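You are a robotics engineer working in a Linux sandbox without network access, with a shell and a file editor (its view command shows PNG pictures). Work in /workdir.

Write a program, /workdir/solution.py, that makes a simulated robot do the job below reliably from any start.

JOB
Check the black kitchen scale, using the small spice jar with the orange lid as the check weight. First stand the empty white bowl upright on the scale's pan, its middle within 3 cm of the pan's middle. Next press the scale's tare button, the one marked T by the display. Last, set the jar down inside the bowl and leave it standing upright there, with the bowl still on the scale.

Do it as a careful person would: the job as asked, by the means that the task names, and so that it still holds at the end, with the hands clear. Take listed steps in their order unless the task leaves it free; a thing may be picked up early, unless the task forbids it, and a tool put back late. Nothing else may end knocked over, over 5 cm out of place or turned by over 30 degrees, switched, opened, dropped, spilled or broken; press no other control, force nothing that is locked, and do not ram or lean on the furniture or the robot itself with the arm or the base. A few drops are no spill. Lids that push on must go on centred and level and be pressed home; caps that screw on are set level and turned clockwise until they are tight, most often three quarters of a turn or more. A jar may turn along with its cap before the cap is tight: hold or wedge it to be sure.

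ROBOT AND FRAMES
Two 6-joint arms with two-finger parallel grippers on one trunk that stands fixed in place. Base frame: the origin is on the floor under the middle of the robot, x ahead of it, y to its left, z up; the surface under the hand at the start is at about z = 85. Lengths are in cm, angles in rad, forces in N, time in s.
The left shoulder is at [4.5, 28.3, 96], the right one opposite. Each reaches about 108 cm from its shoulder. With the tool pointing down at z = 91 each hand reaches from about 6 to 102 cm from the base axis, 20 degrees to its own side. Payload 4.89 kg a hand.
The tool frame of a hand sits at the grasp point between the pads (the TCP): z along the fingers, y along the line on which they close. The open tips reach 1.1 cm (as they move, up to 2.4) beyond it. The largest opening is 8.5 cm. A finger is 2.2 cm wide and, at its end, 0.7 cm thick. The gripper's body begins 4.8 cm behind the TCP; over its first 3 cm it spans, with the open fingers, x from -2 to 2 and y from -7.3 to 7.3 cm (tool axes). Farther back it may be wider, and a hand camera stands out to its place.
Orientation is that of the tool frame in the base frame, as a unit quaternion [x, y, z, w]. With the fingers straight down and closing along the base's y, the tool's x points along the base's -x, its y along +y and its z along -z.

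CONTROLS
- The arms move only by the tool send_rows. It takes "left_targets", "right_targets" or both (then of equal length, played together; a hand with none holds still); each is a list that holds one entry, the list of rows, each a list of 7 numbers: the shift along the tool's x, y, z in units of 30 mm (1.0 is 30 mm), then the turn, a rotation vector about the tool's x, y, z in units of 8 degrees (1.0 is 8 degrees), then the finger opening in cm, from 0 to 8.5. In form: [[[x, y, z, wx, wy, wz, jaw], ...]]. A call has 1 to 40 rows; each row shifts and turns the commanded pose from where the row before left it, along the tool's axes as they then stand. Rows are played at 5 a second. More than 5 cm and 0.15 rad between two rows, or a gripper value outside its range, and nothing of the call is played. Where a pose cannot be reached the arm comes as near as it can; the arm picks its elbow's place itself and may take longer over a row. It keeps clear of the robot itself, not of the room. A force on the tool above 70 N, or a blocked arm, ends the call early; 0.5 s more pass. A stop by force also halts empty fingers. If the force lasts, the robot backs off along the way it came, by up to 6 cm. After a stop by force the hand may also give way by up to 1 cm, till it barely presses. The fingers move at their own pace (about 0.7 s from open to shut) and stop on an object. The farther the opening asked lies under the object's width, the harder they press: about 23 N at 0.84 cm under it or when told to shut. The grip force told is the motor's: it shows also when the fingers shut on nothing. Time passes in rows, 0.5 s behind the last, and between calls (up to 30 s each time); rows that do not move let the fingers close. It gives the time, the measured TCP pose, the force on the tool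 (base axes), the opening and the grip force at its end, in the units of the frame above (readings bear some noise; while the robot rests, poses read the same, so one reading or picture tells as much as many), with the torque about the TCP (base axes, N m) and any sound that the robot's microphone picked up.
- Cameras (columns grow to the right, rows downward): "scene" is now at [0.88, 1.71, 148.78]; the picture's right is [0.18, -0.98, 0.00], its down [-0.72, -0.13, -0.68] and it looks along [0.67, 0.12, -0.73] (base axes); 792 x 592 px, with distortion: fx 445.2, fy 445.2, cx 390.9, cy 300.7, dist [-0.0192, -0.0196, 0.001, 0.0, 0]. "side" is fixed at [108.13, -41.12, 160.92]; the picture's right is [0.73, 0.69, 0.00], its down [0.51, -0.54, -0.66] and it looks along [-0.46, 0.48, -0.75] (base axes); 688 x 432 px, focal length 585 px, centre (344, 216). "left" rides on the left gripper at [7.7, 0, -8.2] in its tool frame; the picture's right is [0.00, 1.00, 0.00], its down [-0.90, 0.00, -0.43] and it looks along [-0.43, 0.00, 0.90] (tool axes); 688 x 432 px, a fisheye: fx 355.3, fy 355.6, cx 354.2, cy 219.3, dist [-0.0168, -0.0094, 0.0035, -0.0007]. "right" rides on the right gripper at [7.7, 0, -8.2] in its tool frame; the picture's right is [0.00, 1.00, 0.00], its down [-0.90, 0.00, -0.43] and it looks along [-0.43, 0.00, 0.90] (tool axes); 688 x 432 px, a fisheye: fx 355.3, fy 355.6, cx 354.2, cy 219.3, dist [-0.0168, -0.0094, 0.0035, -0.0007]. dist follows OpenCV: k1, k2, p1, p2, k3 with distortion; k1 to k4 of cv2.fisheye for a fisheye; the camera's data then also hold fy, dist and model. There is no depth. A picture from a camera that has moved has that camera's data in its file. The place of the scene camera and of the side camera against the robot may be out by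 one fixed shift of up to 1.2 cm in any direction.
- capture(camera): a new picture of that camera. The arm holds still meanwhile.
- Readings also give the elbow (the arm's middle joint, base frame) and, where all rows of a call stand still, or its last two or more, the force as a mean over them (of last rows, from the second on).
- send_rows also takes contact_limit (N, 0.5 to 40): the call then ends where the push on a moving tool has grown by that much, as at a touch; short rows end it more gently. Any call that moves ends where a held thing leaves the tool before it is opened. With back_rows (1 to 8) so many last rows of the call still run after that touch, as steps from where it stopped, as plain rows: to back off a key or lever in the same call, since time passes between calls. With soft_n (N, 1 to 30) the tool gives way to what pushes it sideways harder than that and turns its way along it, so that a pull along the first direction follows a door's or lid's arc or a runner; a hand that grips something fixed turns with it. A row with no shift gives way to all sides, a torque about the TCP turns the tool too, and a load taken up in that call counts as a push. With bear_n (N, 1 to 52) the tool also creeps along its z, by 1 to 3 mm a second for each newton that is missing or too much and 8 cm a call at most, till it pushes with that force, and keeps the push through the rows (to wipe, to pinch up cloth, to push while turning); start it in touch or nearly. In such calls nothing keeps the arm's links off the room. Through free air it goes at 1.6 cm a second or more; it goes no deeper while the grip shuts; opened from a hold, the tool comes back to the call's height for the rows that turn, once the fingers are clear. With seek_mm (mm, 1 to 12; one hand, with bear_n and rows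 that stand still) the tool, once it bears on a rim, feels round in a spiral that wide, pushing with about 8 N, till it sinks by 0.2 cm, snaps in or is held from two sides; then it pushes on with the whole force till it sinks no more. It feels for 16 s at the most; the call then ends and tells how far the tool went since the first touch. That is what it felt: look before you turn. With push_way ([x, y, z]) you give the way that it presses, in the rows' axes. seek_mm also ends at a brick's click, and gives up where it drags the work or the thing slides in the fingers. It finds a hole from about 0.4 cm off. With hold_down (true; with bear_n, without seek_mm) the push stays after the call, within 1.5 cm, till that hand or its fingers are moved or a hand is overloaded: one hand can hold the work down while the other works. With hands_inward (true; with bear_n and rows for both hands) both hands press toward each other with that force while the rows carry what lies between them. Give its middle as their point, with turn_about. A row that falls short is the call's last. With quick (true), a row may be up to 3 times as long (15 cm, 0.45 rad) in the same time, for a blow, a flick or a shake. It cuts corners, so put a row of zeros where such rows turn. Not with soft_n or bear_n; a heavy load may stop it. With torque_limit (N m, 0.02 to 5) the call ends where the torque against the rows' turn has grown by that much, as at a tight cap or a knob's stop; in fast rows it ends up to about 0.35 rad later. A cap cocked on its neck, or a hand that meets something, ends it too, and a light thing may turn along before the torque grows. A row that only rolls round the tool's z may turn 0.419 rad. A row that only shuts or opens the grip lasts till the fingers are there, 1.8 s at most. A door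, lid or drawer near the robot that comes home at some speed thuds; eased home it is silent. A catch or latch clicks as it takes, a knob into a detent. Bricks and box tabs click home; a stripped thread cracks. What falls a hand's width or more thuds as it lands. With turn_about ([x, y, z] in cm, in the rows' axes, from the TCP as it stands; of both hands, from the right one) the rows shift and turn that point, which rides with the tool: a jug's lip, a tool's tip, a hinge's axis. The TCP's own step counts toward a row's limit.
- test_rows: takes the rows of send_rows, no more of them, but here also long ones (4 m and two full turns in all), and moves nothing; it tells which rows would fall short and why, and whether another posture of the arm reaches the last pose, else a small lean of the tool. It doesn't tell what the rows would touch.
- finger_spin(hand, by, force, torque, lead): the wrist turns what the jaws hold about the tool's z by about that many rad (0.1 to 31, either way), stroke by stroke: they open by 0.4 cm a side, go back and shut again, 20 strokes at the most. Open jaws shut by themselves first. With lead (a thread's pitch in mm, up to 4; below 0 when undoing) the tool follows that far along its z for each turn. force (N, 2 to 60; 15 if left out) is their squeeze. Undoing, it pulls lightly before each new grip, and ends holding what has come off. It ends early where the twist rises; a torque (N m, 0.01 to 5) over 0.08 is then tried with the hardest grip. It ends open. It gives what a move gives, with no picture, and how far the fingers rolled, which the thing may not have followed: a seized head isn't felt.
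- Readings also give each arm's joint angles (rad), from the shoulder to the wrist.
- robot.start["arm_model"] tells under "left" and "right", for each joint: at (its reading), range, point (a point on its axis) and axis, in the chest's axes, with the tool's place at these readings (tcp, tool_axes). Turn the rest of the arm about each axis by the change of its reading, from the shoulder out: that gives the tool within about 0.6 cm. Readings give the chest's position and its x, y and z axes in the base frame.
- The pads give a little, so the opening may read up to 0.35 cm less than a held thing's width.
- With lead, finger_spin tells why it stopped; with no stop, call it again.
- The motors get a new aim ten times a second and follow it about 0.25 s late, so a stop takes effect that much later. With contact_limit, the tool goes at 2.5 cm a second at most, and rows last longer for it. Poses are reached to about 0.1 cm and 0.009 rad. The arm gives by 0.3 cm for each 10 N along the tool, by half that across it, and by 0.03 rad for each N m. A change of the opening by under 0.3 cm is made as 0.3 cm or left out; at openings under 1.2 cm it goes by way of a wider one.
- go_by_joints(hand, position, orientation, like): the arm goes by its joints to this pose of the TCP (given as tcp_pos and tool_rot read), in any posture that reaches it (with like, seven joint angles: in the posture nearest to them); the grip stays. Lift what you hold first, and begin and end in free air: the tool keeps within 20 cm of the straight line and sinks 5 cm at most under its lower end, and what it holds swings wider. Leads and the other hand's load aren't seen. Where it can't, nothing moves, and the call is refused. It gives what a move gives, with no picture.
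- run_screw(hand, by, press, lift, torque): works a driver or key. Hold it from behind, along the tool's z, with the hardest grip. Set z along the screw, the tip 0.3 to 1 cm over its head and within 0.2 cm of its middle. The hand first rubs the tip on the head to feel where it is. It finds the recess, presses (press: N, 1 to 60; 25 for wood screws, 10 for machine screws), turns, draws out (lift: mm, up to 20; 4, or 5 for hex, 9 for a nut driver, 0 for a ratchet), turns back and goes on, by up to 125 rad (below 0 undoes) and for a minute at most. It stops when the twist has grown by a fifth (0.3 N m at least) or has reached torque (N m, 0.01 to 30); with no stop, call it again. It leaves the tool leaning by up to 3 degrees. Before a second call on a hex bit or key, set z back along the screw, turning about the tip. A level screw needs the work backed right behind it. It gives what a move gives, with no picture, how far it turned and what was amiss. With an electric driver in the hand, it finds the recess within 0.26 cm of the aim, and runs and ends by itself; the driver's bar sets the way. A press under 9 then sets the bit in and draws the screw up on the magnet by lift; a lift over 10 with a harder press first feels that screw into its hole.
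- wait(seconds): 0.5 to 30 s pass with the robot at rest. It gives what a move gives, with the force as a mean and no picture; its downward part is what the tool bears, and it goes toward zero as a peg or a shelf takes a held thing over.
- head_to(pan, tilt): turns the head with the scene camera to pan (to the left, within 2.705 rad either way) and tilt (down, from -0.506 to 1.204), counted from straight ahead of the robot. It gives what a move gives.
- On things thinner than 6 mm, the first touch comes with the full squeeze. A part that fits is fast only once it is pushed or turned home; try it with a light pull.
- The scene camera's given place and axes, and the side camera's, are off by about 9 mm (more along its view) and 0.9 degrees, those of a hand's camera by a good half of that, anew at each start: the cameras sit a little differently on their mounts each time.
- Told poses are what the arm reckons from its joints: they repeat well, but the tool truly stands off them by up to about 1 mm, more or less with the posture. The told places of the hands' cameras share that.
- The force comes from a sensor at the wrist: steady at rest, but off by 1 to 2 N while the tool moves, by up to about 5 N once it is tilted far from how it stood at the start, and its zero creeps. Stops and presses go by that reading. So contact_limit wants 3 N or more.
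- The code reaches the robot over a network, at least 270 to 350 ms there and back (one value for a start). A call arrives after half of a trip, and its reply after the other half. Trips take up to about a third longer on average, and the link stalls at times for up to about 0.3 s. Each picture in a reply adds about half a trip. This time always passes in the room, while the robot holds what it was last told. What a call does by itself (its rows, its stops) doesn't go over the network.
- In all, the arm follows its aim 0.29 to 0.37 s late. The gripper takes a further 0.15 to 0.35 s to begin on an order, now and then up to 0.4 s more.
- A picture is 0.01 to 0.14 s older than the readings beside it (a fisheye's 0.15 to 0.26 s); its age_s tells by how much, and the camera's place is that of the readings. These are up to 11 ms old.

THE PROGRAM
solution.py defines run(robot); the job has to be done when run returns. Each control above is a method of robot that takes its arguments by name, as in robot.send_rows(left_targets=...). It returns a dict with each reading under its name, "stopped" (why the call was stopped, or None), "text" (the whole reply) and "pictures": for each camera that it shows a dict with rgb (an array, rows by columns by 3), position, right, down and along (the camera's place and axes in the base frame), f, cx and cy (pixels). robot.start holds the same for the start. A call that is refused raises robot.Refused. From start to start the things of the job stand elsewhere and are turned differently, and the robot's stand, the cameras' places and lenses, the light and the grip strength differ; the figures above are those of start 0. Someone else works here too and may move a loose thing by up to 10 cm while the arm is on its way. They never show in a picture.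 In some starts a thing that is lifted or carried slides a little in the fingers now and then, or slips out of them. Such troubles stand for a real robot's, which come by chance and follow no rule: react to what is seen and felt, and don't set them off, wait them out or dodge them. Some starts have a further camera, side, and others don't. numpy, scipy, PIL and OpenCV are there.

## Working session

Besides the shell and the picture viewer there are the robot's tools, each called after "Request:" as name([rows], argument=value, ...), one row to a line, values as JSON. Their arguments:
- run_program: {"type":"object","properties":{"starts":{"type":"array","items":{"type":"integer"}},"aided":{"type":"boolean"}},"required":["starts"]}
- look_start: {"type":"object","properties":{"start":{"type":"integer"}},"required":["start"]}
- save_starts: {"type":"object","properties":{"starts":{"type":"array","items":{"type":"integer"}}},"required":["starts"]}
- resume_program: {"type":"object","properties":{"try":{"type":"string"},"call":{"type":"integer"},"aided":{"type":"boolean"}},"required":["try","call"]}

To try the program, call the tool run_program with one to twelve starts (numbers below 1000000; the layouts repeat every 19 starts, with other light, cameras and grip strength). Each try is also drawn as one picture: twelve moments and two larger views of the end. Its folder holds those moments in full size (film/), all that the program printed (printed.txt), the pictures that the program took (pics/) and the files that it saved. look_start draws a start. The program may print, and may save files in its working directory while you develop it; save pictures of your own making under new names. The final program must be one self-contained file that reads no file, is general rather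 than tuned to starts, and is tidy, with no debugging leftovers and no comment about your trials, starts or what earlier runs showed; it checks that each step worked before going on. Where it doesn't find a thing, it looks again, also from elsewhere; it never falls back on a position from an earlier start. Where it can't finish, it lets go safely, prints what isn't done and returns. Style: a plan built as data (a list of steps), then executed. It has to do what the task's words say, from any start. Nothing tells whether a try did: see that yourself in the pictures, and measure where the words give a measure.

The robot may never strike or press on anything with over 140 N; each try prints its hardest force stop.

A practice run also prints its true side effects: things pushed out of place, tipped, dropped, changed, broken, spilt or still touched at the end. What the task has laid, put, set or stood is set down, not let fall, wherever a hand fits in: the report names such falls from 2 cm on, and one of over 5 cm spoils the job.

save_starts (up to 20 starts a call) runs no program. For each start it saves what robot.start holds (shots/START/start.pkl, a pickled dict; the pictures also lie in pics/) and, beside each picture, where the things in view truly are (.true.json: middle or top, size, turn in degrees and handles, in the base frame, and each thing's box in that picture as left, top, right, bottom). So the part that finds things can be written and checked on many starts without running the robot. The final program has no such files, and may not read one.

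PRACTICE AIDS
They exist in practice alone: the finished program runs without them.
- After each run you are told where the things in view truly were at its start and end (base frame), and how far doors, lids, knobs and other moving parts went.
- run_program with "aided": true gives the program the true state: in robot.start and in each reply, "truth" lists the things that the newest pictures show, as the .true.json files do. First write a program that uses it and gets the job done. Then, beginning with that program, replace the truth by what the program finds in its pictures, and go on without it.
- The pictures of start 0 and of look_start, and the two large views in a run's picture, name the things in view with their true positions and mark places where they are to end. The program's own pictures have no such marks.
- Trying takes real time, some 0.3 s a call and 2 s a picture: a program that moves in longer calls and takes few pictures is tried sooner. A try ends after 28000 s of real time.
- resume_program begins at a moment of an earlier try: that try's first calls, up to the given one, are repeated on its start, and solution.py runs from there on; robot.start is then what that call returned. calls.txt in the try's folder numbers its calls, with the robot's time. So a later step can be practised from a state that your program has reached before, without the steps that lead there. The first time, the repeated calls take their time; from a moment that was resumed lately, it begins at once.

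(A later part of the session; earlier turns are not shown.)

```bash
cd /workdir/dev; cat p3_job.py
```

```text
# ---------------------------------------------------------------- the job

TRAVEL_Z = TOP_Z + 18.5
CARRY_Z = PAN_Z + 2.7
FINGER_TIP = 2.3
RIM_GRIP_RADIUS, RIM_GRIP_HEIGHT = 6.95, 6.1
JAR_GRIP_HEIGHT = 6.3
OPEN = {BOWL: 4.5, JAR: 7.5}
SHUT = {BOWL: 0.0, JAR: 3.4}
GRIPPED_WIDTH = {BOWL: (0.4, 1.9), JAR: (3.7, 4.7)}


def grips(body):
    """Ways to take hold of a thing, each with what counts against it: the bowl by its wall,
    the jar deep between the fingers, round the glass."""
    if body.shape is BOWL:
        own = [(Pose(at_height(RIM_GRIP_RADIUS * heading(angle), RIM_GRIP_HEIGHT), angle - side * np.pi / 2, 0.0,
                     -side * BOWL_WALL_LEAN), 0.0) for angle in around(24) for side in (1, -1)]
    elif body.tilt < 0.25:
        own = [(Pose(JAR_GRIP_HEIGHT * UP, yaw, pitch), 15 * pitch) for yaw in around(24) for pitch in (0.0, 0.3)]
    else:
        own = [(Pose(height * UP, bearing(body.axis) + turn, pitch), 4 * abs(pitch) + abs(height - 5.8))
               for turn in (0.0, np.pi) for pitch in np.arange(-1.4, 1.5, 0.2) for height in (4.8, 5.8, 6.6)]
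    poses = [(pose.moved(body.frame, np.zeros(3), body.foot), against) for pose, against in own]
    return [(pose, against) for pose, against in poses if abs(pose.pitch) < 1.0]


def standing(hand, body, foot, yaw):
    """The pose at this yaw of a hand that holds a body, with the body upright and its foot at a place."""
    level = hand.moved(body.frame.T, body.foot, foot)
    return level.moved(spin(UP, yaw - level.yaw), foot, foot)


def crowding(gap, wanted, least):
    return 8 * max(0.0, 1 - gap / wanted) ** 2 + (100.0 if gap < least else 0.0)


class Job:
    """What is known of the things, and the actions and checks that the plan is made of."""

    def __init__(self, robot):
        self.robot = robot
        self.arms = [Arm(robot, hand) for hand in ("left", "right")]
        self.arm = None
        self.scale = None
        self.known = {}
        self.held = None
        self.pick_places = []
        self.set_down, self.measured = set(), set()
        self.presses, self.tared, self.withdrawn = 0, False, False

    # Room and reach

    @property
    def pan(self):
        return at_height(on_scale(self.scale, PAN), PAN_Z)

    def floor_z(self, places, margin=0.0):
        return np.where(off_scale(self.scale, places) < margin, PAN_Z, TOP_Z)

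    def support_z(self, body):
        """The height of what lies under a thing."""
        bowl = self.known.get(BOWL)
        if body.shape is JAR and bowl is not None and distance(body.foot, bowl.foot) < BOWL.radius:
            return bowl.foot[2] + BOWL_FLOOR
        return float(self.floor_z(body.foot))

    def obstacles(self, without=None):
        """Points on the things that stand about, other than one."""
        return np.vstack([body.surface for shape, body in self.known.items() if shape is not without]
                         + [at_height(on_scale(self.scale, OUTLINE), TOP_Z)])

    def wall_gap(self, spheres):
        """A wall may stand close behind the scale, or behind what stands farther back."""
        back = heading(self.scale[2] + np.pi / 2)
        wall = max([self.scale[:2] @ back + SCALE_HALF[1] + 7]
                   + [body.middle[:2] @ back + body.shape.radius + 4 for body in self.known.values()])
        return float(np.min(wall - spheres[:, :2] @ back - spheres[:, 3]))

    def cost(self, arm, pose, opening=8.5, without=None):
        """How awkward a pose is, for the arm's joints and for the room it leaves."""
        solved = arm.solve(pose)
        if solved is None:
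            return np.inf
        joints, links = solved
        hand = hand_spheres(opening)
        hand[:, :3] = pose.position + hand[:, :3] @ pose.axes.T
        spheres = np.vstack([hand, links])
        centres, radii = spheres[:, :3], spheres[:, 3]
        strain = 40 * max(0.0, 0.7 - joints[2]) ** 2 + 0.15 * joints[5] ** 2 + 8 * max(0.0, abs(joints[5]) - 2.3)
        return (strain + 0.3 * max(0.0, 5 - self.wall_gap(spheres)) ** 2
                + crowding(np.min(cdist(centres, self.obstacles(without)).min(1) - radii), 3.5, 0.2)
                + crowding(np.min(centres[:, 2] - radii - self.floor_z(centres, radii)), 1.0, 0.0))

    def cheapest(self, choices, what):
        """Of (cost, arm, ...) the best, keeping to the arm in use where that does about as well."""
        best = min(choices, key=lambda choice: choice[0] + (0 if choice[1] is self.arm else 6), default=[np.inf])
        if best[0] > 95:
            raise Trouble(f"there is no room or reach to {what}")
        return best[1:]

    def park(self, arm):
        outward = np.sign(arm.base[1])
        places = [at_height(arm.base[:2] + 36 * heading(outward * angle), TOP_Z + 32) for angle in (0.15, -0.15, -0.45)]
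        poses = [Pose(place, arm.facing(place)) for place in places]
        arm.travel(min(poses, key=lambda pose: self.cost(arm, pose) + 0.05 * abs(pose.position[1] - outward * 50)),
                   TRAVEL_Z)

    def use(self, arm):
        """Makes an arm the working one; tells whether that is a change."""
        if arm is self.arm:
            return False
        self.park(next(other for other in self.arms if other is not arm))
        self.arm = arm
        if not arm.calibrated:
            self.calibrate()
        return True

    def reach_for(self, place):
        """Changes to the arm that does best above a place."""
        over = at_height(place, TRAVEL_Z)
        choices = [(self.cost(arm, Pose(over, arm.facing(over) + turn, pitch)) + 8 * pitch + 0.1 * distance(arm.base, over), arm)
                   for arm in self.arms for turn in (0.0, 0.8, -0.8) for pitch in (0.0, 0.5)]
        self.use(*self.cheapest(choices, "look from above"))

    # Looking

    def look(self, target, turn=0.0, span=27.0, unlike=None):
        """A hand camera picture of a point, with the wrist near this turn, and not from where another was taken."""
        arm, choices = self.arm, []
        for aside in np.radians([0, -25, 25, -50, 50, -80, 80, -120, 120]):
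            for pitch in (0.0, 0.25, 0.5):
                pose = arm.viewpoint(target, arm.facing(target) + turn + aside, pitch, span).at_least(TRAVEL_Z)
                apart = np.inf if unlike is None else distance(pose.position + pose.axes @ arm.camera_place, unlike.position)
                choices.append((self.cost(arm, pose) + 5 * abs(aside) + 8 * pitch + 3 * max(0.0, 8 - apart), arm, pose))
        _, pose = self.cheapest(choices, "look from above")
        arm.jaw = 8.5
        arm.travel(pose, TRAVEL_Z)
        return arm.view()

    def spot(self, shape, view, centre, reach):
        """A thing as one picture shows it, upright or else fallen; over 0.7 is the score of a likely find."""
        if shape is FRUIT:
            return spot_fruit(view, centre, reach)
        spot = spot_bowl if shape is BOWL else spot_jar
        upright = [Body(shape, at_height(centre, z)) for z in (TOP_Z, PAN_Z + (BOWL_FLOOR if shape is JAR else 0.0))]
        found = spot(view, upright, reach, ROUGHLY)
        if found.score > 0.85:
            return found
        tilts = ((0.22, 7.7), (0.45, 7.7)) if shape is BOWL else ((1.57, 2.2), (1.57, 4.5), (1.1, 8.5))
        fallen = [Body.marked(shape, at_height(centre, TOP_Z + z), at_height(np.sin(tilt) * heading(angle), np.cos(tilt)))
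                  for tilt, z in tilts for angle in around(8)]
        other = spot(view, fallen, reach, ROUGHLY)
        return other if other.score > found.score + 0.08 else found

    def note(self, shapes, views):
        """Takes the best find of the scale, if it is not known, and of each of these things."""
        if self.scale is None:
            found = best_of(spot_scale(view, (60.0, 0.0), 80) for view in views)
            if found.score < 0.55:
                return
            self.scale = found.pose
        for shape in shapes:
            found = best_of(self.spot(shape, view, self.scale, 42) for view in views)
            if found.score > (0.55 if shape is FRUIT else 0.7):
                self.known[shape] = found.pose

    def overviews(self):
        """Fresh pictures of the whole top from one place after another."""
        yield [View(self.robot.capture(camera=name)["pictures"][name]) for name in self.robot.start["pictures"]
               if name not in ("left", "right")] + [arm.view() for arm in self.arms]
        if self.arm is not None and self.scale is not None:
            for offset, turn in (((0, -8), 0.0), ((-14, -14), 0.6), ((14, -14), -0.6), ((-14, 2), -0.4), ((14, 2), 0.4)):
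                yield [self.look(at_height(on_scale(self.scale, offset), TOP_Z), turn, span=40.0)]
        else:
            for pan in (0.0, 0.6, -0.6):
                self.robot.head_to(pan=pan, tilt=0.85)
                yield [View(self.robot.capture(camera="scene")["pictures"]["scene"])]
            for arm in self.arms:
                here = arm.pose
                drawn_in = here.shifted(6 * unit(at_height(arm.base - here.position, 0.0))).at_least(TOP_Z + 36)
                for turn in (0.0, 0.8, -0.8):
                    arm.move(drawn_in._replace(yaw=here.yaw + turn))
                    yield [arm.view()]

    def search(self, *shapes):
        """Looks about until the scale and these things are found."""
        for views in self.overviews():
            self.note([shape for shape in shapes if shape not in self.known], views)
            if self.scale is not None and all(shape in self.known for shape in shapes):
                return
        missing = ["scale"] if self.scale is None else [shape.name for shape in shapes if shape not in self.known]
        raise Trouble("the " + " and the ".join(missing) + " cannot be found")

    def follow_scale(self, view):
        """Keeps the scale's pose up to date where a picture shows enough of it; tells whether it does."""
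        found = fit_scale(view, self.scale)
        if found.score < 0.5:
            other = spot_scale(view, self.scale, 13)
            same_way = abs(wrap(other.pose[2] - self.scale[2])) < 1.2
            found = other if same_way and other.score > max(0.55, found.score + 0.2) else found
        if found.score > 0.4:
            self.scale = found.pose
        return found.score > 0.4

    def locate(self, shape):
        """Measures a thing's pose from close by, in two pictures from different sides."""
        self.measured.discard(shape)
        span = 27.0 if shape is BOWL else 23.0
        for attempt, turn in enumerate((0.5, -0.8, 0.5, 1.4, -1.5, 0.0)):
            if attempt == 2 or shape not in self.known:
                self.known.pop(shape, None)
                self.search(shape)
                self.reach_for(self.known[shape].mark)
            first = self.look(self.known[shape].mark, turn, span)
            self.note([FRUIT], [first])
            found = self.spot(shape, first, self.known[shape].mark, 18)
            if found.score < 0.65:
                continue
            self.known[shape] = found.pose
            second = self.look(found.pose.mark, turn - np.copysign(1.1, turn), span, unlike=first)
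            found = (fit_bowl if shape is BOWL else fit_jar)([first, second], found.pose, FREELY)
            if found.score > 0.5:
                self.known[shape] = self.at_rest(found.pose, [first, second])
                self.measured.add(shape)
                return [first, second]
        raise Trouble(f"the {shape.name} cannot be made out from close by")

    def at_rest(self, body, views):
        """A measured pose, made exact where the thing stands upright or lies flat."""
        if body.shape is JAR:
            body = with_glass(views, body)
        support = self.support_z(body)
        if body.tilt < 0.14 and abs(body.foot[2] - support) < 1.2:
            return Body(body.shape, at_height(body.mark, support))
        if body.shape is JAR and abs(body.axis[2]) < 0.17 and abs(body.mark[2] - JAR.radius - support) < 0.7:
            return Body.marked(JAR, at_height(body.mark, support + JAR.radius), unit(at_height(body.axis, 0.0)))
        return body

    def calibrate(self):
        """Measures the working hand's camera against the scale, seen with the hand turned."""
        arm, pictures, scales = self.arm, [], []
        for turn, span in ((1.0, 30.0), (-1.0, 27.0), (0.0, 33.0), (1.7, 27.0), (-1.7, 30.0), (0.5, 27.0), (-0.5, 33.0)):
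            view = self.look(at_height(self.scale, PAN_Z), turn, span)
            found = spot_scale(view, self.scale, 14)
            if found.score < 0.55:
                continue
            if scales and (distance(found.pose, scales[-1]) > 2.5 or abs(wrap(found.pose[2] - scales[-1][2])) > 0.1):
                pictures, scales = [], []
            self.scale = found.pose
            pictures.append(view.picture)
            scales.append(found.pose)
            if len(pictures) >= 3:
                mount, scale, misfit = fit_mount(pictures, scales)
                if misfit < 0.05:
                    arm.mount, arm.calibrated, self.scale = mount, True, scale
                    return
        if not pictures and not any(other.calibrated for other in self.arms):
            self.arm = self.scale = None
            raise Trouble("the scale is not where it first seemed to be")

    # Taking, carrying and setting down

    def plan_carry(self, shape, goals):
        """The arm, its grip, the best of the goals (place, what counts against it) and the hand's yaw there."""
        body, choices = self.known[shape], []

        def cost(arm, pose):
            total = self.cost(arm, pose, OPEN[shape], shape)
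            return total if total > 95 else total + self.cost(arm, pose.backed(8), OPEN[shape], shape) / 2

        for arm in self.arms:
            takes = sorted(((cost(arm, grip) + against, grip) for grip, against in grips(body)), key=lambda take: take[0])
            for take_cost, grip in (take for take in takes[:12] if take[0] < 95):
                start = arm.unwound(grip.moved(body.frame.T, grip.position, grip.position)).yaw
                for goal, against in goals:
                    for turn in np.radians(range(-105, 106, 15) if shape is BOWL else range(-180, 180, 30)):
                        put = arm.unwound(standing(grip, body, goal, start + turn))
                        choices.append((take_cost + against + cost(arm, put) + abs(put.yaw - start), arm, grip, goal, put.yaw))
        return self.cheapest(choices, f"carry the {shape.name}")

    def take(self, shape, goals):
        """Grips a thing, watching on the way in that it stays put; gives its goal and the hand's yaw there."""
        if shape not in self.known:
            self.search(shape)
        if self.arm is None:
            self.use(self.plan_carry(shape, goals())[0])
        for _ in self.arms:
            self.locate(shape)
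            arm, grip, goal, yaw = self.plan_carry(shape, goals())
            if not self.use(arm):
                break
        self.measured.discard(shape)
        self.set_down.discard(shape)
        arm.jaw = OPEN[shape]
        arm.travel(grip.backed(9), TRAVEL_Z)
        for back in (4.5, 0.0):
            grip = grip.shifted(self.watch(shape))
            if arm.feel(grip.backed(back)):
                raise Trouble(f"a finger touched something on the way to the {shape.name}")
        if shape is JAR and np.linalg.norm(self.watch(shape)) > 0.7:
            raise Trouble("the jar is not between the fingers")
        arm.grip(SHUT[shape])
        least, most = GRIPPED_WIDTH[shape]
        if not (arm.gripping and least < arm.opening < most):
            raise Trouble(f"the fingers did not close on the {shape.name}")
        body, hand = self.known[shape], arm.pose
        if shape is JAR:
            across = hand.axes[:, 1]
            body = body.shifted(across * ((hand.position - body.middle) @ across))
        self.pick_places.append(body.middle)
        self.held = body.moved(hand.axes.T, hand.position, np.zeros(3))
        return goal, yaw

    def watch(self, shape):
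        """How far a thing is now from where it was thought to be; it must still be about there."""
        body = self.known[shape]
        seen = (spot_bowl if shape is BOWL else spot_jar)(self.arm.view(), [body], 13, AS_GUESSED)
        if seen.score < 0.55:
            raise Trouble(f"the {shape.name} is not where it was")
        shift = at_height(seen.pose.mark - body.mark, 0.0)
        self.known[shape] = body.shifted(shift)
        if np.linalg.norm(shift) > 1.3:
            raise Trouble(f"the {shape.name} has been moved")
        return shift

    @property
    def carried(self):
        hand = self.arm.pose
        return self.held.moved(hand.axes, np.zeros(3), hand.position)

    def route(self, body, goal):
        """The way of a thing's foot as level legs: low, and higher only where something has to be cleared."""
        shape = body.shape
        start = body.foot if body.tilt < 0.5 else self.arm.pose.position
        places = np.linspace(start[:2], goal[:2], int(distance(start, goal)) + 2)
        points = self.obstacles(shape)
        spans = cdist(places, points[:, :2])
        ends = np.minimum(spans[0], spans[-1])
        near = spans < np.where(ends > shape.radius - 0.5, np.minimum(shape.radius + 1.5, ends - 0.2), shape.radius + 1.5)
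        if body.tilt >= 0.5:
            near[0] |= spans[0] < shape.height - 2
        if shape is BOWL:
            near &= spans[0] > shape.radius - 0.5
        heights = np.maximum.accumulate(np.max(np.where(near, points[:, 2] + 2.0, CARRY_Z), 1))
        rim_or_low = np.where(heights > CARRY_Z + 0.5, heights[-1], heights[heights <= CARRY_Z + 0.5].max(initial=CARRY_Z))[1:]
        legs = []
        for height in np.unique(rim_or_low):
            steps = np.flatnonzero(rim_or_low == height)
            for part in np.array_split(steps, len(steps) // 16 + 1):
                legs.append(at_height(places[part[0]:part[-1] + 2], height))
        return legs

    def check_hold(self):
        """Feels and looks how the thing sits in the fingers; tells whether it is still held well."""
        arm, body = self.arm, self.carried
        self.known[body.shape] = body
        if not arm.gripping:
            raise Trouble(f"the {body.shape.name} slipped out of the fingers")
        view, hand = arm.view(), arm.pose
        seen = held_bowl(view, body, hand.position, hand.axes) if body.shape is BOWL else held_jar(view, body)
        if seen.score > 0.45 and np.linalg.norm(seen.pose.foot - body.foot) > 0.4:
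            body = self.known[body.shape] = seen.pose
            self.held = body.moved(hand.axes.T, hand.position, np.zeros(3))
        if body.shape is BOWL:
            self.follow_scale(view)
            return True
        top = body.foot + JAR.height * body.axis
        return (top - hand.position) @ body.axis > 0.5 and (seen.score > 0.45 or arm.opening > 4.05)

    def lead(self, feet, yaws, force=5.0):
        """Moves the held thing upright through places of its foot."""
        hand, body = self.arm.pose, self.carried
        if self.arm.feel(*(standing(hand, body, foot, yaw) for foot, yaw in zip(feet, yaws)), force=force):
            self.check_hold()
            raise Trouble(f"the {body.shape.name} met something on its way")

    def carry(self, goal, yaw, fussy=True):
        """Takes the held thing to above a place, checking the hold before each leg."""
        arm, body = self.arm, self.carried
        legs = self.route(body, goal)
        if body.tilt > 0.1:
            rise = max(0.0, legs[0][0, 2] - 1.0 - body.surface[:, 2].min())
            if arm.feel(arm.pose.shifted(rise * UP), force=8.0):
                raise Trouble(f"the {body.shape.name} does not come free")
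        start = arm.unwound(arm.pose.moved(body.frame.T, body.foot, body.foot)).yaw
        length = max(distance(legs[0][0], goal), 1e-6)
        for leg in legs:
            yaws = [yaw + (start - yaw) * distance(foot, goal) / length for foot in leg]
            if abs(self.carried.foot[2] - leg[0, 2]) > 0.5 or self.carried.tilt > 0.1:
                self.lead(leg[:1], yaws, force=8.0)
            if not self.check_hold() and fussy:
                raise Trouble(f"the {body.shape.name} has slid too far in the fingers")
            self.lead(leg, yaws)

    def lower(self, goal):
        """Lowers the held thing onto a place until it bears there, and lets go of it."""
        arm, shape = self.arm, self.held.shape
        self.lead([at_height(goal, max(self.carried.foot[2], goal[2] + 1.0))], [arm.pose.yaw])
        down = standing(arm.pose, self.carried, goal, arm.pose.yaw)
        touched = arm.feel(down.shifted(1.0 * UP)) or arm.feel(down.shifted(-2.0 * UP), step=0.15)
        if not arm.gripping or self.carried.foot[2] > goal[2] + 1.5:
            self.check_hold()
        if not touched or self.carried.foot[2] > goal[2] + 2.0:
            raise Trouble(f"the {shape.name} did not come down where it should")
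        self.known[shape] = Body(shape, at_height(self.carried.middle, goal[2]))
        self.release()

    def release(self):
        arm, self.held = self.arm, None
        if arm.jaw < arm.opening + 0.2:
            arm.grip(min(arm.opening + 2.7, 8.5))
        here = arm.pose
        if here.position[2] < TRAVEL_Z - 1:
            arm.move(here.backed(7), step=1.2)

    def free_places(self, shape, near):
        """Clear places on the top between where things have stood, each with its distance from a point."""
        points = self.obstacles(shape)
        corners = self.pick_places + [near, at_height(self.scale, TOP_Z)]
        places = np.vstack([np.linspace(a[:2], b[:2], 12) for a in self.pick_places + [near] for b in corners])
        gaps = np.minimum(cdist(places, points[:, :2]).min(1), off_scale(self.scale, places)) - shape.radius
        return [(at_height(place, TOP_Z), distance(place, near) + 2 * max(0.0, 3 - gap))
                for place, gap in zip(places, gaps) if gap > (0.8 if shape is JAR else -1.5)]

    def let_go(self):
        """Stands what is held on the nearest safe place, and takes the hand away."""
        if self.arm is None:
            return
        if self.held is not None and self.arm.gripping:
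            body = self.carried
            home = self.pan if body.shape is BOWL else self.known[BOWL].foot + BOWL_FLOOR * UP
            places = self.free_places(body.shape, body.middle) + [(home, distance(home, body.middle))]
            goal = min(places, key=lambda place: place[1])[0]
            try:
                if distance(goal, body.foot) > 1.5 or body.tilt > 0.3:
                    self.carry(goal, self.arm.pose.yaw, fussy=False)
                return self.lower(goal)
            except Trouble:
                if self.arm.gripping:
                    self.arm.feel(self.arm.pose.shifted(-14 * UP), step=0.3)
        self.release()

    # The steps

    def survey(self):
        if self.scale is None and not self.known:
            self.note([BOWL, JAR, FRUIT], [View(picture) for picture in self.robot.start["pictures"].values()])
        if self.scale is None:
            self.search()
        if BOWL not in self.known or JAR not in self.known:
            self.reach_for(self.scale)
            self.search(BOWL, JAR)

    def things_found(self):
        return self.scale is not None and (bool(self.pick_places) or (BOWL in self.known and JAR in self.known))

    def place_bowl(self):
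        goal, yaw = self.take(BOWL, lambda: [(self.pan, 0.0)])
        self.tared = self.tared and self.jar_is_inside()
        self.carry(goal, yaw)
        self.check_hold()
        if distance(goal, self.pan) > 1.0:
            self.carry(self.pan, yaw)
        self.lower(self.pan)
        self.set_down.add(BOWL)
        for view in self.locate(BOWL):
            self.follow_scale(view)

    def bowl_on_pan(self):
        bowl = self.known.get(BOWL)
        return (BOWL in self.set_down and bowl is not None and bowl.tilt == 0 and bowl.foot[2] == PAN_Z
                and distance(bowl.foot, self.pan) < 2.3)

    def plan_press(self):
        button = at_height(on_scale(self.scale, BUTTON), BUTTON_Z + FINGER_TIP)
        choices = []
        for arm in self.arms:
            for turn in around(24):
                pose = Pose(button, bearing(self.pan - button) + turn)
                cost = self.cost(arm, pose, 0.0) + self.cost(arm, pose.shifted(8 * UP), 0.0) / 2
                choices.append((cost + 2 * abs(turn), arm, pose))
        return self.cheapest(choices, "press the tare button")

    def display_shows_zero(self):
        """Whether the display shows zero; None where it cannot be read from any side."""
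        for turn in (0.3, -0.5, 1.0, -1.1):
            target = at_height(on_scale(self.scale, (1.5, -7.0)), PAN_Z)
            view = self.look(target, wrap(self.scale[2] + np.pi / 2 - self.arm.facing(target)) + turn)
            width = display_text_width(view, self.scale) if self.follow_scale(view) else None
            if width is not None:
                return width < 3.5
        return None

    def press_tare(self):
        self.use(self.plan_press()[0])
        self.display_shows_zero()
        arm, pose = self.plan_press()
        self.use(arm)
        before = self.scale
        arm.grip(0.0)
        arm.travel(pose.shifted(8 * UP), TRAVEL_Z - 4)
        self.follow_scale(arm.view())
        if distance(on_scale(before, BUTTON), on_scale(self.scale, BUTTON)) > 0.8:
            raise Trouble("the scale is not where it was")
        if arm.feel(pose.shifted(1.0 * UP), force=5.0):
            raise Trouble("a finger touched something on the way to the button")
        arm.feel(pose.shifted(-2.0 * UP), force=min(12.0 + 9.0 * self.presses, 40.0), step=0.15)
        self.presses += 1
        clicked = arm.heard("click")
        arm.move(pose.shifted(9 * UP), step=1.5)
        zero = self.display_shows_zero()
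        self.tared = clicked if zero is None else zero

    def scale_tared(self):
        return self.tared

    def jar_goals(self):
        """The bowl's floor; for a fallen jar also places where it can first be stood up."""
        jar, goals = self.known[JAR], [(self.known[BOWL].foot + BOWL_FLOOR * UP, 0.0)]
        if jar.tilt > 0.25:
            for place, against in sorted(self.free_places(JAR, jar.middle), key=lambda place: place[1]):
                if len(goals) < 5 and all(distance(place, other) > 6 for other, _ in goals):
                    goals.append((place, 3.0 + 0.3 * against))
        return goals

    def place_jar(self):
        self.withdrawn = False
        if BOWL not in self.measured:
            self.locate(BOWL)
            if not self.bowl_on_pan():
                return
        goal, yaw = self.take(JAR, self.jar_goals)
        self.measured.discard(BOWL)
        self.carry(goal, yaw)
        self.check_hold()
        self.lower(goal)
        if goal[2] > PAN_Z:
            self.set_down.add(JAR)
            self.locate(BOWL)
            self.locate(JAR)

    def jar_is_inside(self):
        return JAR in self.known and distance(self.known[JAR].middle, self.known[BOWL].foot) < BOWL.radius

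    def jar_in_bowl(self):
        return (JAR in self.set_down and JAR in self.measured and self.known[JAR].tilt == 0
                and distance(self.known[JAR].foot, self.known[BOWL].foot) < 1.5)

    def withdraw(self):
        self.park(self.arm)
        self.withdrawn = True

    def hands_clear(self):
        return self.withdrawn


Step = namedtuple("Step", "name act done tries")

PLAN = [
    Step("find the scale, the bowl and the jar", Job.survey, Job.things_found, 3),
    Step("stand the bowl on the pan", Job.place_bowl, Job.bowl_on_pan, 8),
    Step("press the tare button", Job.press_tare, Job.scale_tared, 6),
    Step("stand the jar in the bowl", Job.place_jar, Job.jar_in_bowl, 8),
    Step("take the hands away", Job.withdraw, Job.hands_clear, 2),
]


def run(robot):
    """Always works on the first step of the plan whose result does not hold."""
    job, tries = Job(robot), Counter()
    while True:
        step = next((step for step in PLAN if not step.done(job)), None)
        if step is None:
            print("Done.")
            return
        if tries[step] == step.tries:
            print("Not done: " + "; ".join(later.name for later in PLAN[PLAN.index(step):]))
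            return
        tries[step] += 1
        try:
            step.act(job)
        except (Trouble, robot.Refused) as trouble:
            print(f"{step.name}: {trouble}")
            job.let_go()
```

```bash
cd /workdir; grep -h -B3 -A2 "op 4\.[0-9]* [0-9][0-9]" runs/006_start*/trace.txt | grep "n3 " ; echo; for d in runs/007_start*; do grep -h "n3 .*op 4\.[0-9]* [0-9][0-9]" $d/trace.txt | head -1; done; echo; for d in runs/005_start*; do grep -h "n3 .*op [34]\.[0-9]* [0-9][0-9]" $d/trace.txt | head -1; done; ls runs/007_start17 runs/007_start17/film; cat dev/p9_dev.py; cat dev/mk.sh
```

```text
  #55 t119.9 r n3 cl [57.83, 8.59, 91.7] F [-0.1, 0.2, 0.7] op 4.24 28.4  
  #66 t144.8 r n3 cl [69.89, 1.99, 94.33] F [0.3, -0.3, 0.6] op 7.0 0.0  
  #55 t126.0 l n3 cl [34.11, 42.19, 91.6] F [0.3, -0.3, 2.4] op 4.52 38.8  
  #66 t154.8 l n3 cl [53.36, 47.75, 94.21] F [0.2, -0.3, 0.6] op 7.25 0.0  
  #70 t157.7 l n3 cl [58.51, -3.07, 91.62] F [-0.2, -0.1, 1.3] op 4.45 30.2  
  #81 t185.8 l n3 cl [78.16, 9.37, 94.27] F [0.0, 0.0, 0.3] op 7.04 0.0  

  #59 t146.1 l n3 cl [44.57, 44.2, 91.34] F [0.9, -0.2, -0.2] op 4.81 18.8  
  #66 t149.9 l n3 cl [57.99, -9.73, 91.28] F [0.2, 0.9, 1.2] op 4.88 29.1  
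  #55 t122.4 r n3 cl [53.76, 9.98, 91.36] F [-0.7, 0.0, 1.4] op 4.77 19.1  
  #55 t123.5 l n3 cl [34.12, 47.09, 91.35] F [-0.9, 0.3, 1.1] op 4.81 19.9  
  #55 t128.6 l n3 cl [53.64, 1.02, 91.26] F [1.2, 0.0, 0.2] op 4.83 36.1  
  #80 t189.3 l n3 cl [66.31, -4.0, 91.37] F [-0.8, 0.1, 0.4] op 4.79 21.8  
  #68 t165.3 l n3 cl [49.72, 0.86, 91.29] F [0.3, 0.0, 0.6] op 4.88 37.9  
  #67 t156.6 l n3 cl [55.92, 15.84, 91.33] F [0.0, 0.4, 0.0] op 4.76 22.2  
  #65 t143.6 l n3 cl [34.2, 42.02, 91.34] F [0.1, -0.3, -0.1] op 4.84 18.6  
  #68 t157.9 l n3 cl [57.57, 24.92, 91.3] F [-0.1, 0.3, 0.6] op 4.85 40.4  
  #55 t133.2 l n3 cl [72.75, 28.49, 91.33] F [-0.7, -0.9, 0.1] op 4.76 23.1  
  #68 t159.4 l n3 cl [58.71, -2.96, 91.35] F [-0.5, 0.5, 0.1] op 4.77 38.1  

  #59 t141.4 l n3 cl [56.31, 15.69, 92.14] F [0.3, 0.3, 0.3] T [-0.05, 0.05, 0.02] op 4.29 34.1 j 1.843 -0.021  
  #47 t98.4 r n3 cl [58.37, 8.6, 92.19] F [0.1, -0.3, 0.4] T [0.04, -0.01, -0.02] op 4.2 35.8 j 1.312 0.852  
  #54 t111.3 r n3 cl [62.23, 8.82, 92.17] F [0.6, 0.4, 0.9] T [-0.04, 0.12, 0.02] op 4.17 30.9 j 1.192 -1.534  
  #47 t105.4 l n3 cl [34.47, 42.41, 92.24] F [-0.6, 0.2, 0.5] T [0.02, -0.11, -0.04] op 4.23 37.7 j 2.691 0.023  
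  #51 t119.4 l n3 cl [73.08, 28.64, 92.13] F [-1.0, 0.4, 1.1] T [-0.02, -0.11, -0.01] op 4.2 43.6 j 1.471 0.531  
  #52 t109.6 r n3 cl [44.02, 3.35, 92.13] F [0.3, -0.1, -0.4] T [0.02, 0.06, 0.02] op 4.24 34.3 j 1.766 0.117  
  #47 t98.4 r n3 cl [57.28, 13.17, 92.25] F [0.0, 0.3, -0.2] T [-0.03, 0.01, 0.0] op 4.32 30.3 j 1.208 0.122  
  #54 t116.5 r n3 cl [54.01, 19.91, 92.26] F [0.1, -1.3, 1.3] T [0.16, 0.07, 0.04] op 4.28 43.1 j 1.4 -0.052  
  #66 t136.6 r n3 cl [52.64, 6.4, 92.17] F [-0.4, -0.1, 0.7] T [0.07, 0.0, 0.04] op 4.16 21.0 j 1.768 0.091  
runs/007_start17:
calls.txt
film
film.png
pics
printed.txt
rec.pkl
solution.py
trace.txt

runs/007_start17/film:
00_0s.png
01_28s.png
02_49s.png
03_71s.png
04_94s.png
05_119s.png
06_133s.png
07_164s.png
08_198s.png
09_232s.png
10_273s.png
11_309s.png

# ---- practice-only tracing
_run = run
import builtins, pickle, traceback
_LOG = []; _REC = []; _CAPS = []
def print(*a):
    line = ' '.join(str(x) for x in a); _LOG.append(line)
    if not line.startswith('  '): builtins.print(line[:200])
_T = {}
class _Proxy:
    def __init__(s, robot):
        s._r = robot; s.start = robot.start; s.Refused = robot.Refused; s.n = 0; s._truth(robot.start)
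    def _truth(s, r):
        for o in r.get('truth') or []:
            if 'centre' in o: _T[o['name']] = o
    def __getattr__(s, name):
        f = getattr(s._r, name)
        def call(**kw):
            r = f(**kw); s.n += 1; s._truth(r)
            if name == 'send_rows':
                h = 'left' if 'left_targets' in kw else 'right'
                heard = [l for l in r['text'].split('\n') if l.startswith('heard')]
                print('  #%d t%.1f %s n%d cl%s' % (s.n, r['time_s'], h[0], len(kw[h + '_targets'][0]), kw.get('contact_limit', '')), r[h + '_tcp_pos'], 'F', r[h + '_force'], 'op', r[h + '_opening'], r[h + '_grasp_force'], heard or '', (r['stopped'] or '')[:70])
            elif name == 'capture':
                J = _J[0] if _J else None
                _CAPS.append(r['pictures'][kw['camera']])
                _REC.append(dict(kind='cap', n=s.n, cam=kw['camera'], truth=dict(_T), scale=J and J.scale, known=J and {k.name: (b.foot, b.axis) for k, b in J.known.items()}, held=J and J.held and J.held.shape.name,
                                 mount=J and {a.hand: a.mount for a in J.arms}, pose=J and {a.hand: tuple(a.pose) for a in J.arms}, jaw=J and {a.hand: a.opening for a in J.arms}))
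                print('  #%d cap' % s.n, kw['camera'], *['%s%s/%d' % (k[0], _T[k]['centre'], _T[k]['tilt']) for k in ('cereal bowl', 'spice jar') if any(o['name'] == k for o in r.get('truth') or [])])
            return r
        return call
_N = {'bowl': 'cereal bowl', 'jar': 'spice jar'}
def _show(f):
    if f.pose is None: return 'nothing'
    if not isinstance(f.pose, Body): return '%s score %.2f' % (np.round(f.pose, 2), f.score)
    b = f.pose; t = _T.get(_N[b.shape.name])
    return 'mid %s tilt %.0f score %.2f' % (np.round(b.middle, 1), np.degrees(b.tilt), f.score) + (' err %.2f' % np.linalg.norm(b.foot + b.axis * (5.0 if b.shape is JAR else 3.4) - t['centre']) if t else '')
def _wrap(name, show, when=lambda *a: True):
    f = globals()[name]
    def g(*a, **k):
        r = f(*a, **k)
        if when(*a): print('    ' + name, show(r))
        return r
    globals()[name] = g
_wrap('fit_mount', lambda r: [np.round(x, 3) for x in r]); _wrap('display_text_width', str)
for _n in ('spot_scale', 'spot_bowl', 'spot_jar', 'held_bowl', 'held_jar'): _wrap(_n, _show)
for _n in ('fit_bowl', 'fit_jar'): _wrap(_n, _show, lambda views, *a: len(views) > 1)
_ch = Job.cheapest
def _c(self, choices, what):
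    r = _ch(self, choices, what)
    if not what.startswith('look'):
        print('    plan', what, r[0].hand, *[np.round(np.hstack(x), 2) if isinstance(x, tuple) else np.round(x, 2) for x in r[1:]], 'costs', [round(float(min([c[0] for c in choices if c[1] is a] + [999])), 1) for a in self.arms])
    return r
Job.cheapest = _c
_hold = Job.check_hold
def _h(self):
    before = self.held; r = _hold(self)
    if self.held is not before: print('slid: %s by %s, tilt now %.0f' % (before.shape.name, np.round(self.held.foot - before.foot, 1), np.degrees(self.carried.tilt)))
    return r
Job.check_hold = _h
_J = []
_ji = Job.__init__
def _j(self, robot):
    _ji(self, robot); _J.append(self)
Job.__init__ = _j
def run(robot):
    np.set_printoptions(suppress=True, linewidth=200, legacy='1.25')
    del _LOG[:], _REC[:], _CAPS[:], _J[:]; _T.clear()
    try:
        _run(_Proxy(robot))
    except Exception:
        _LOG.append(traceback.format_exc()); raise
    finally:
        open('trace.txt', 'w').write('\n'.join(_LOG) + '\n'); pickle.dump(_REC, open('rec.pkl', 'wb'))
cd /workdir/dev; cat p0_head.py p1_vision.py p2_arm.py p3_job.py > final.py
if [ "$1" = final ]; then cp final.py ../solution.py; else cat final.py p9_dev.py $1 > ../solution.py; fi
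python3 -m py_compile ../solution.py
```

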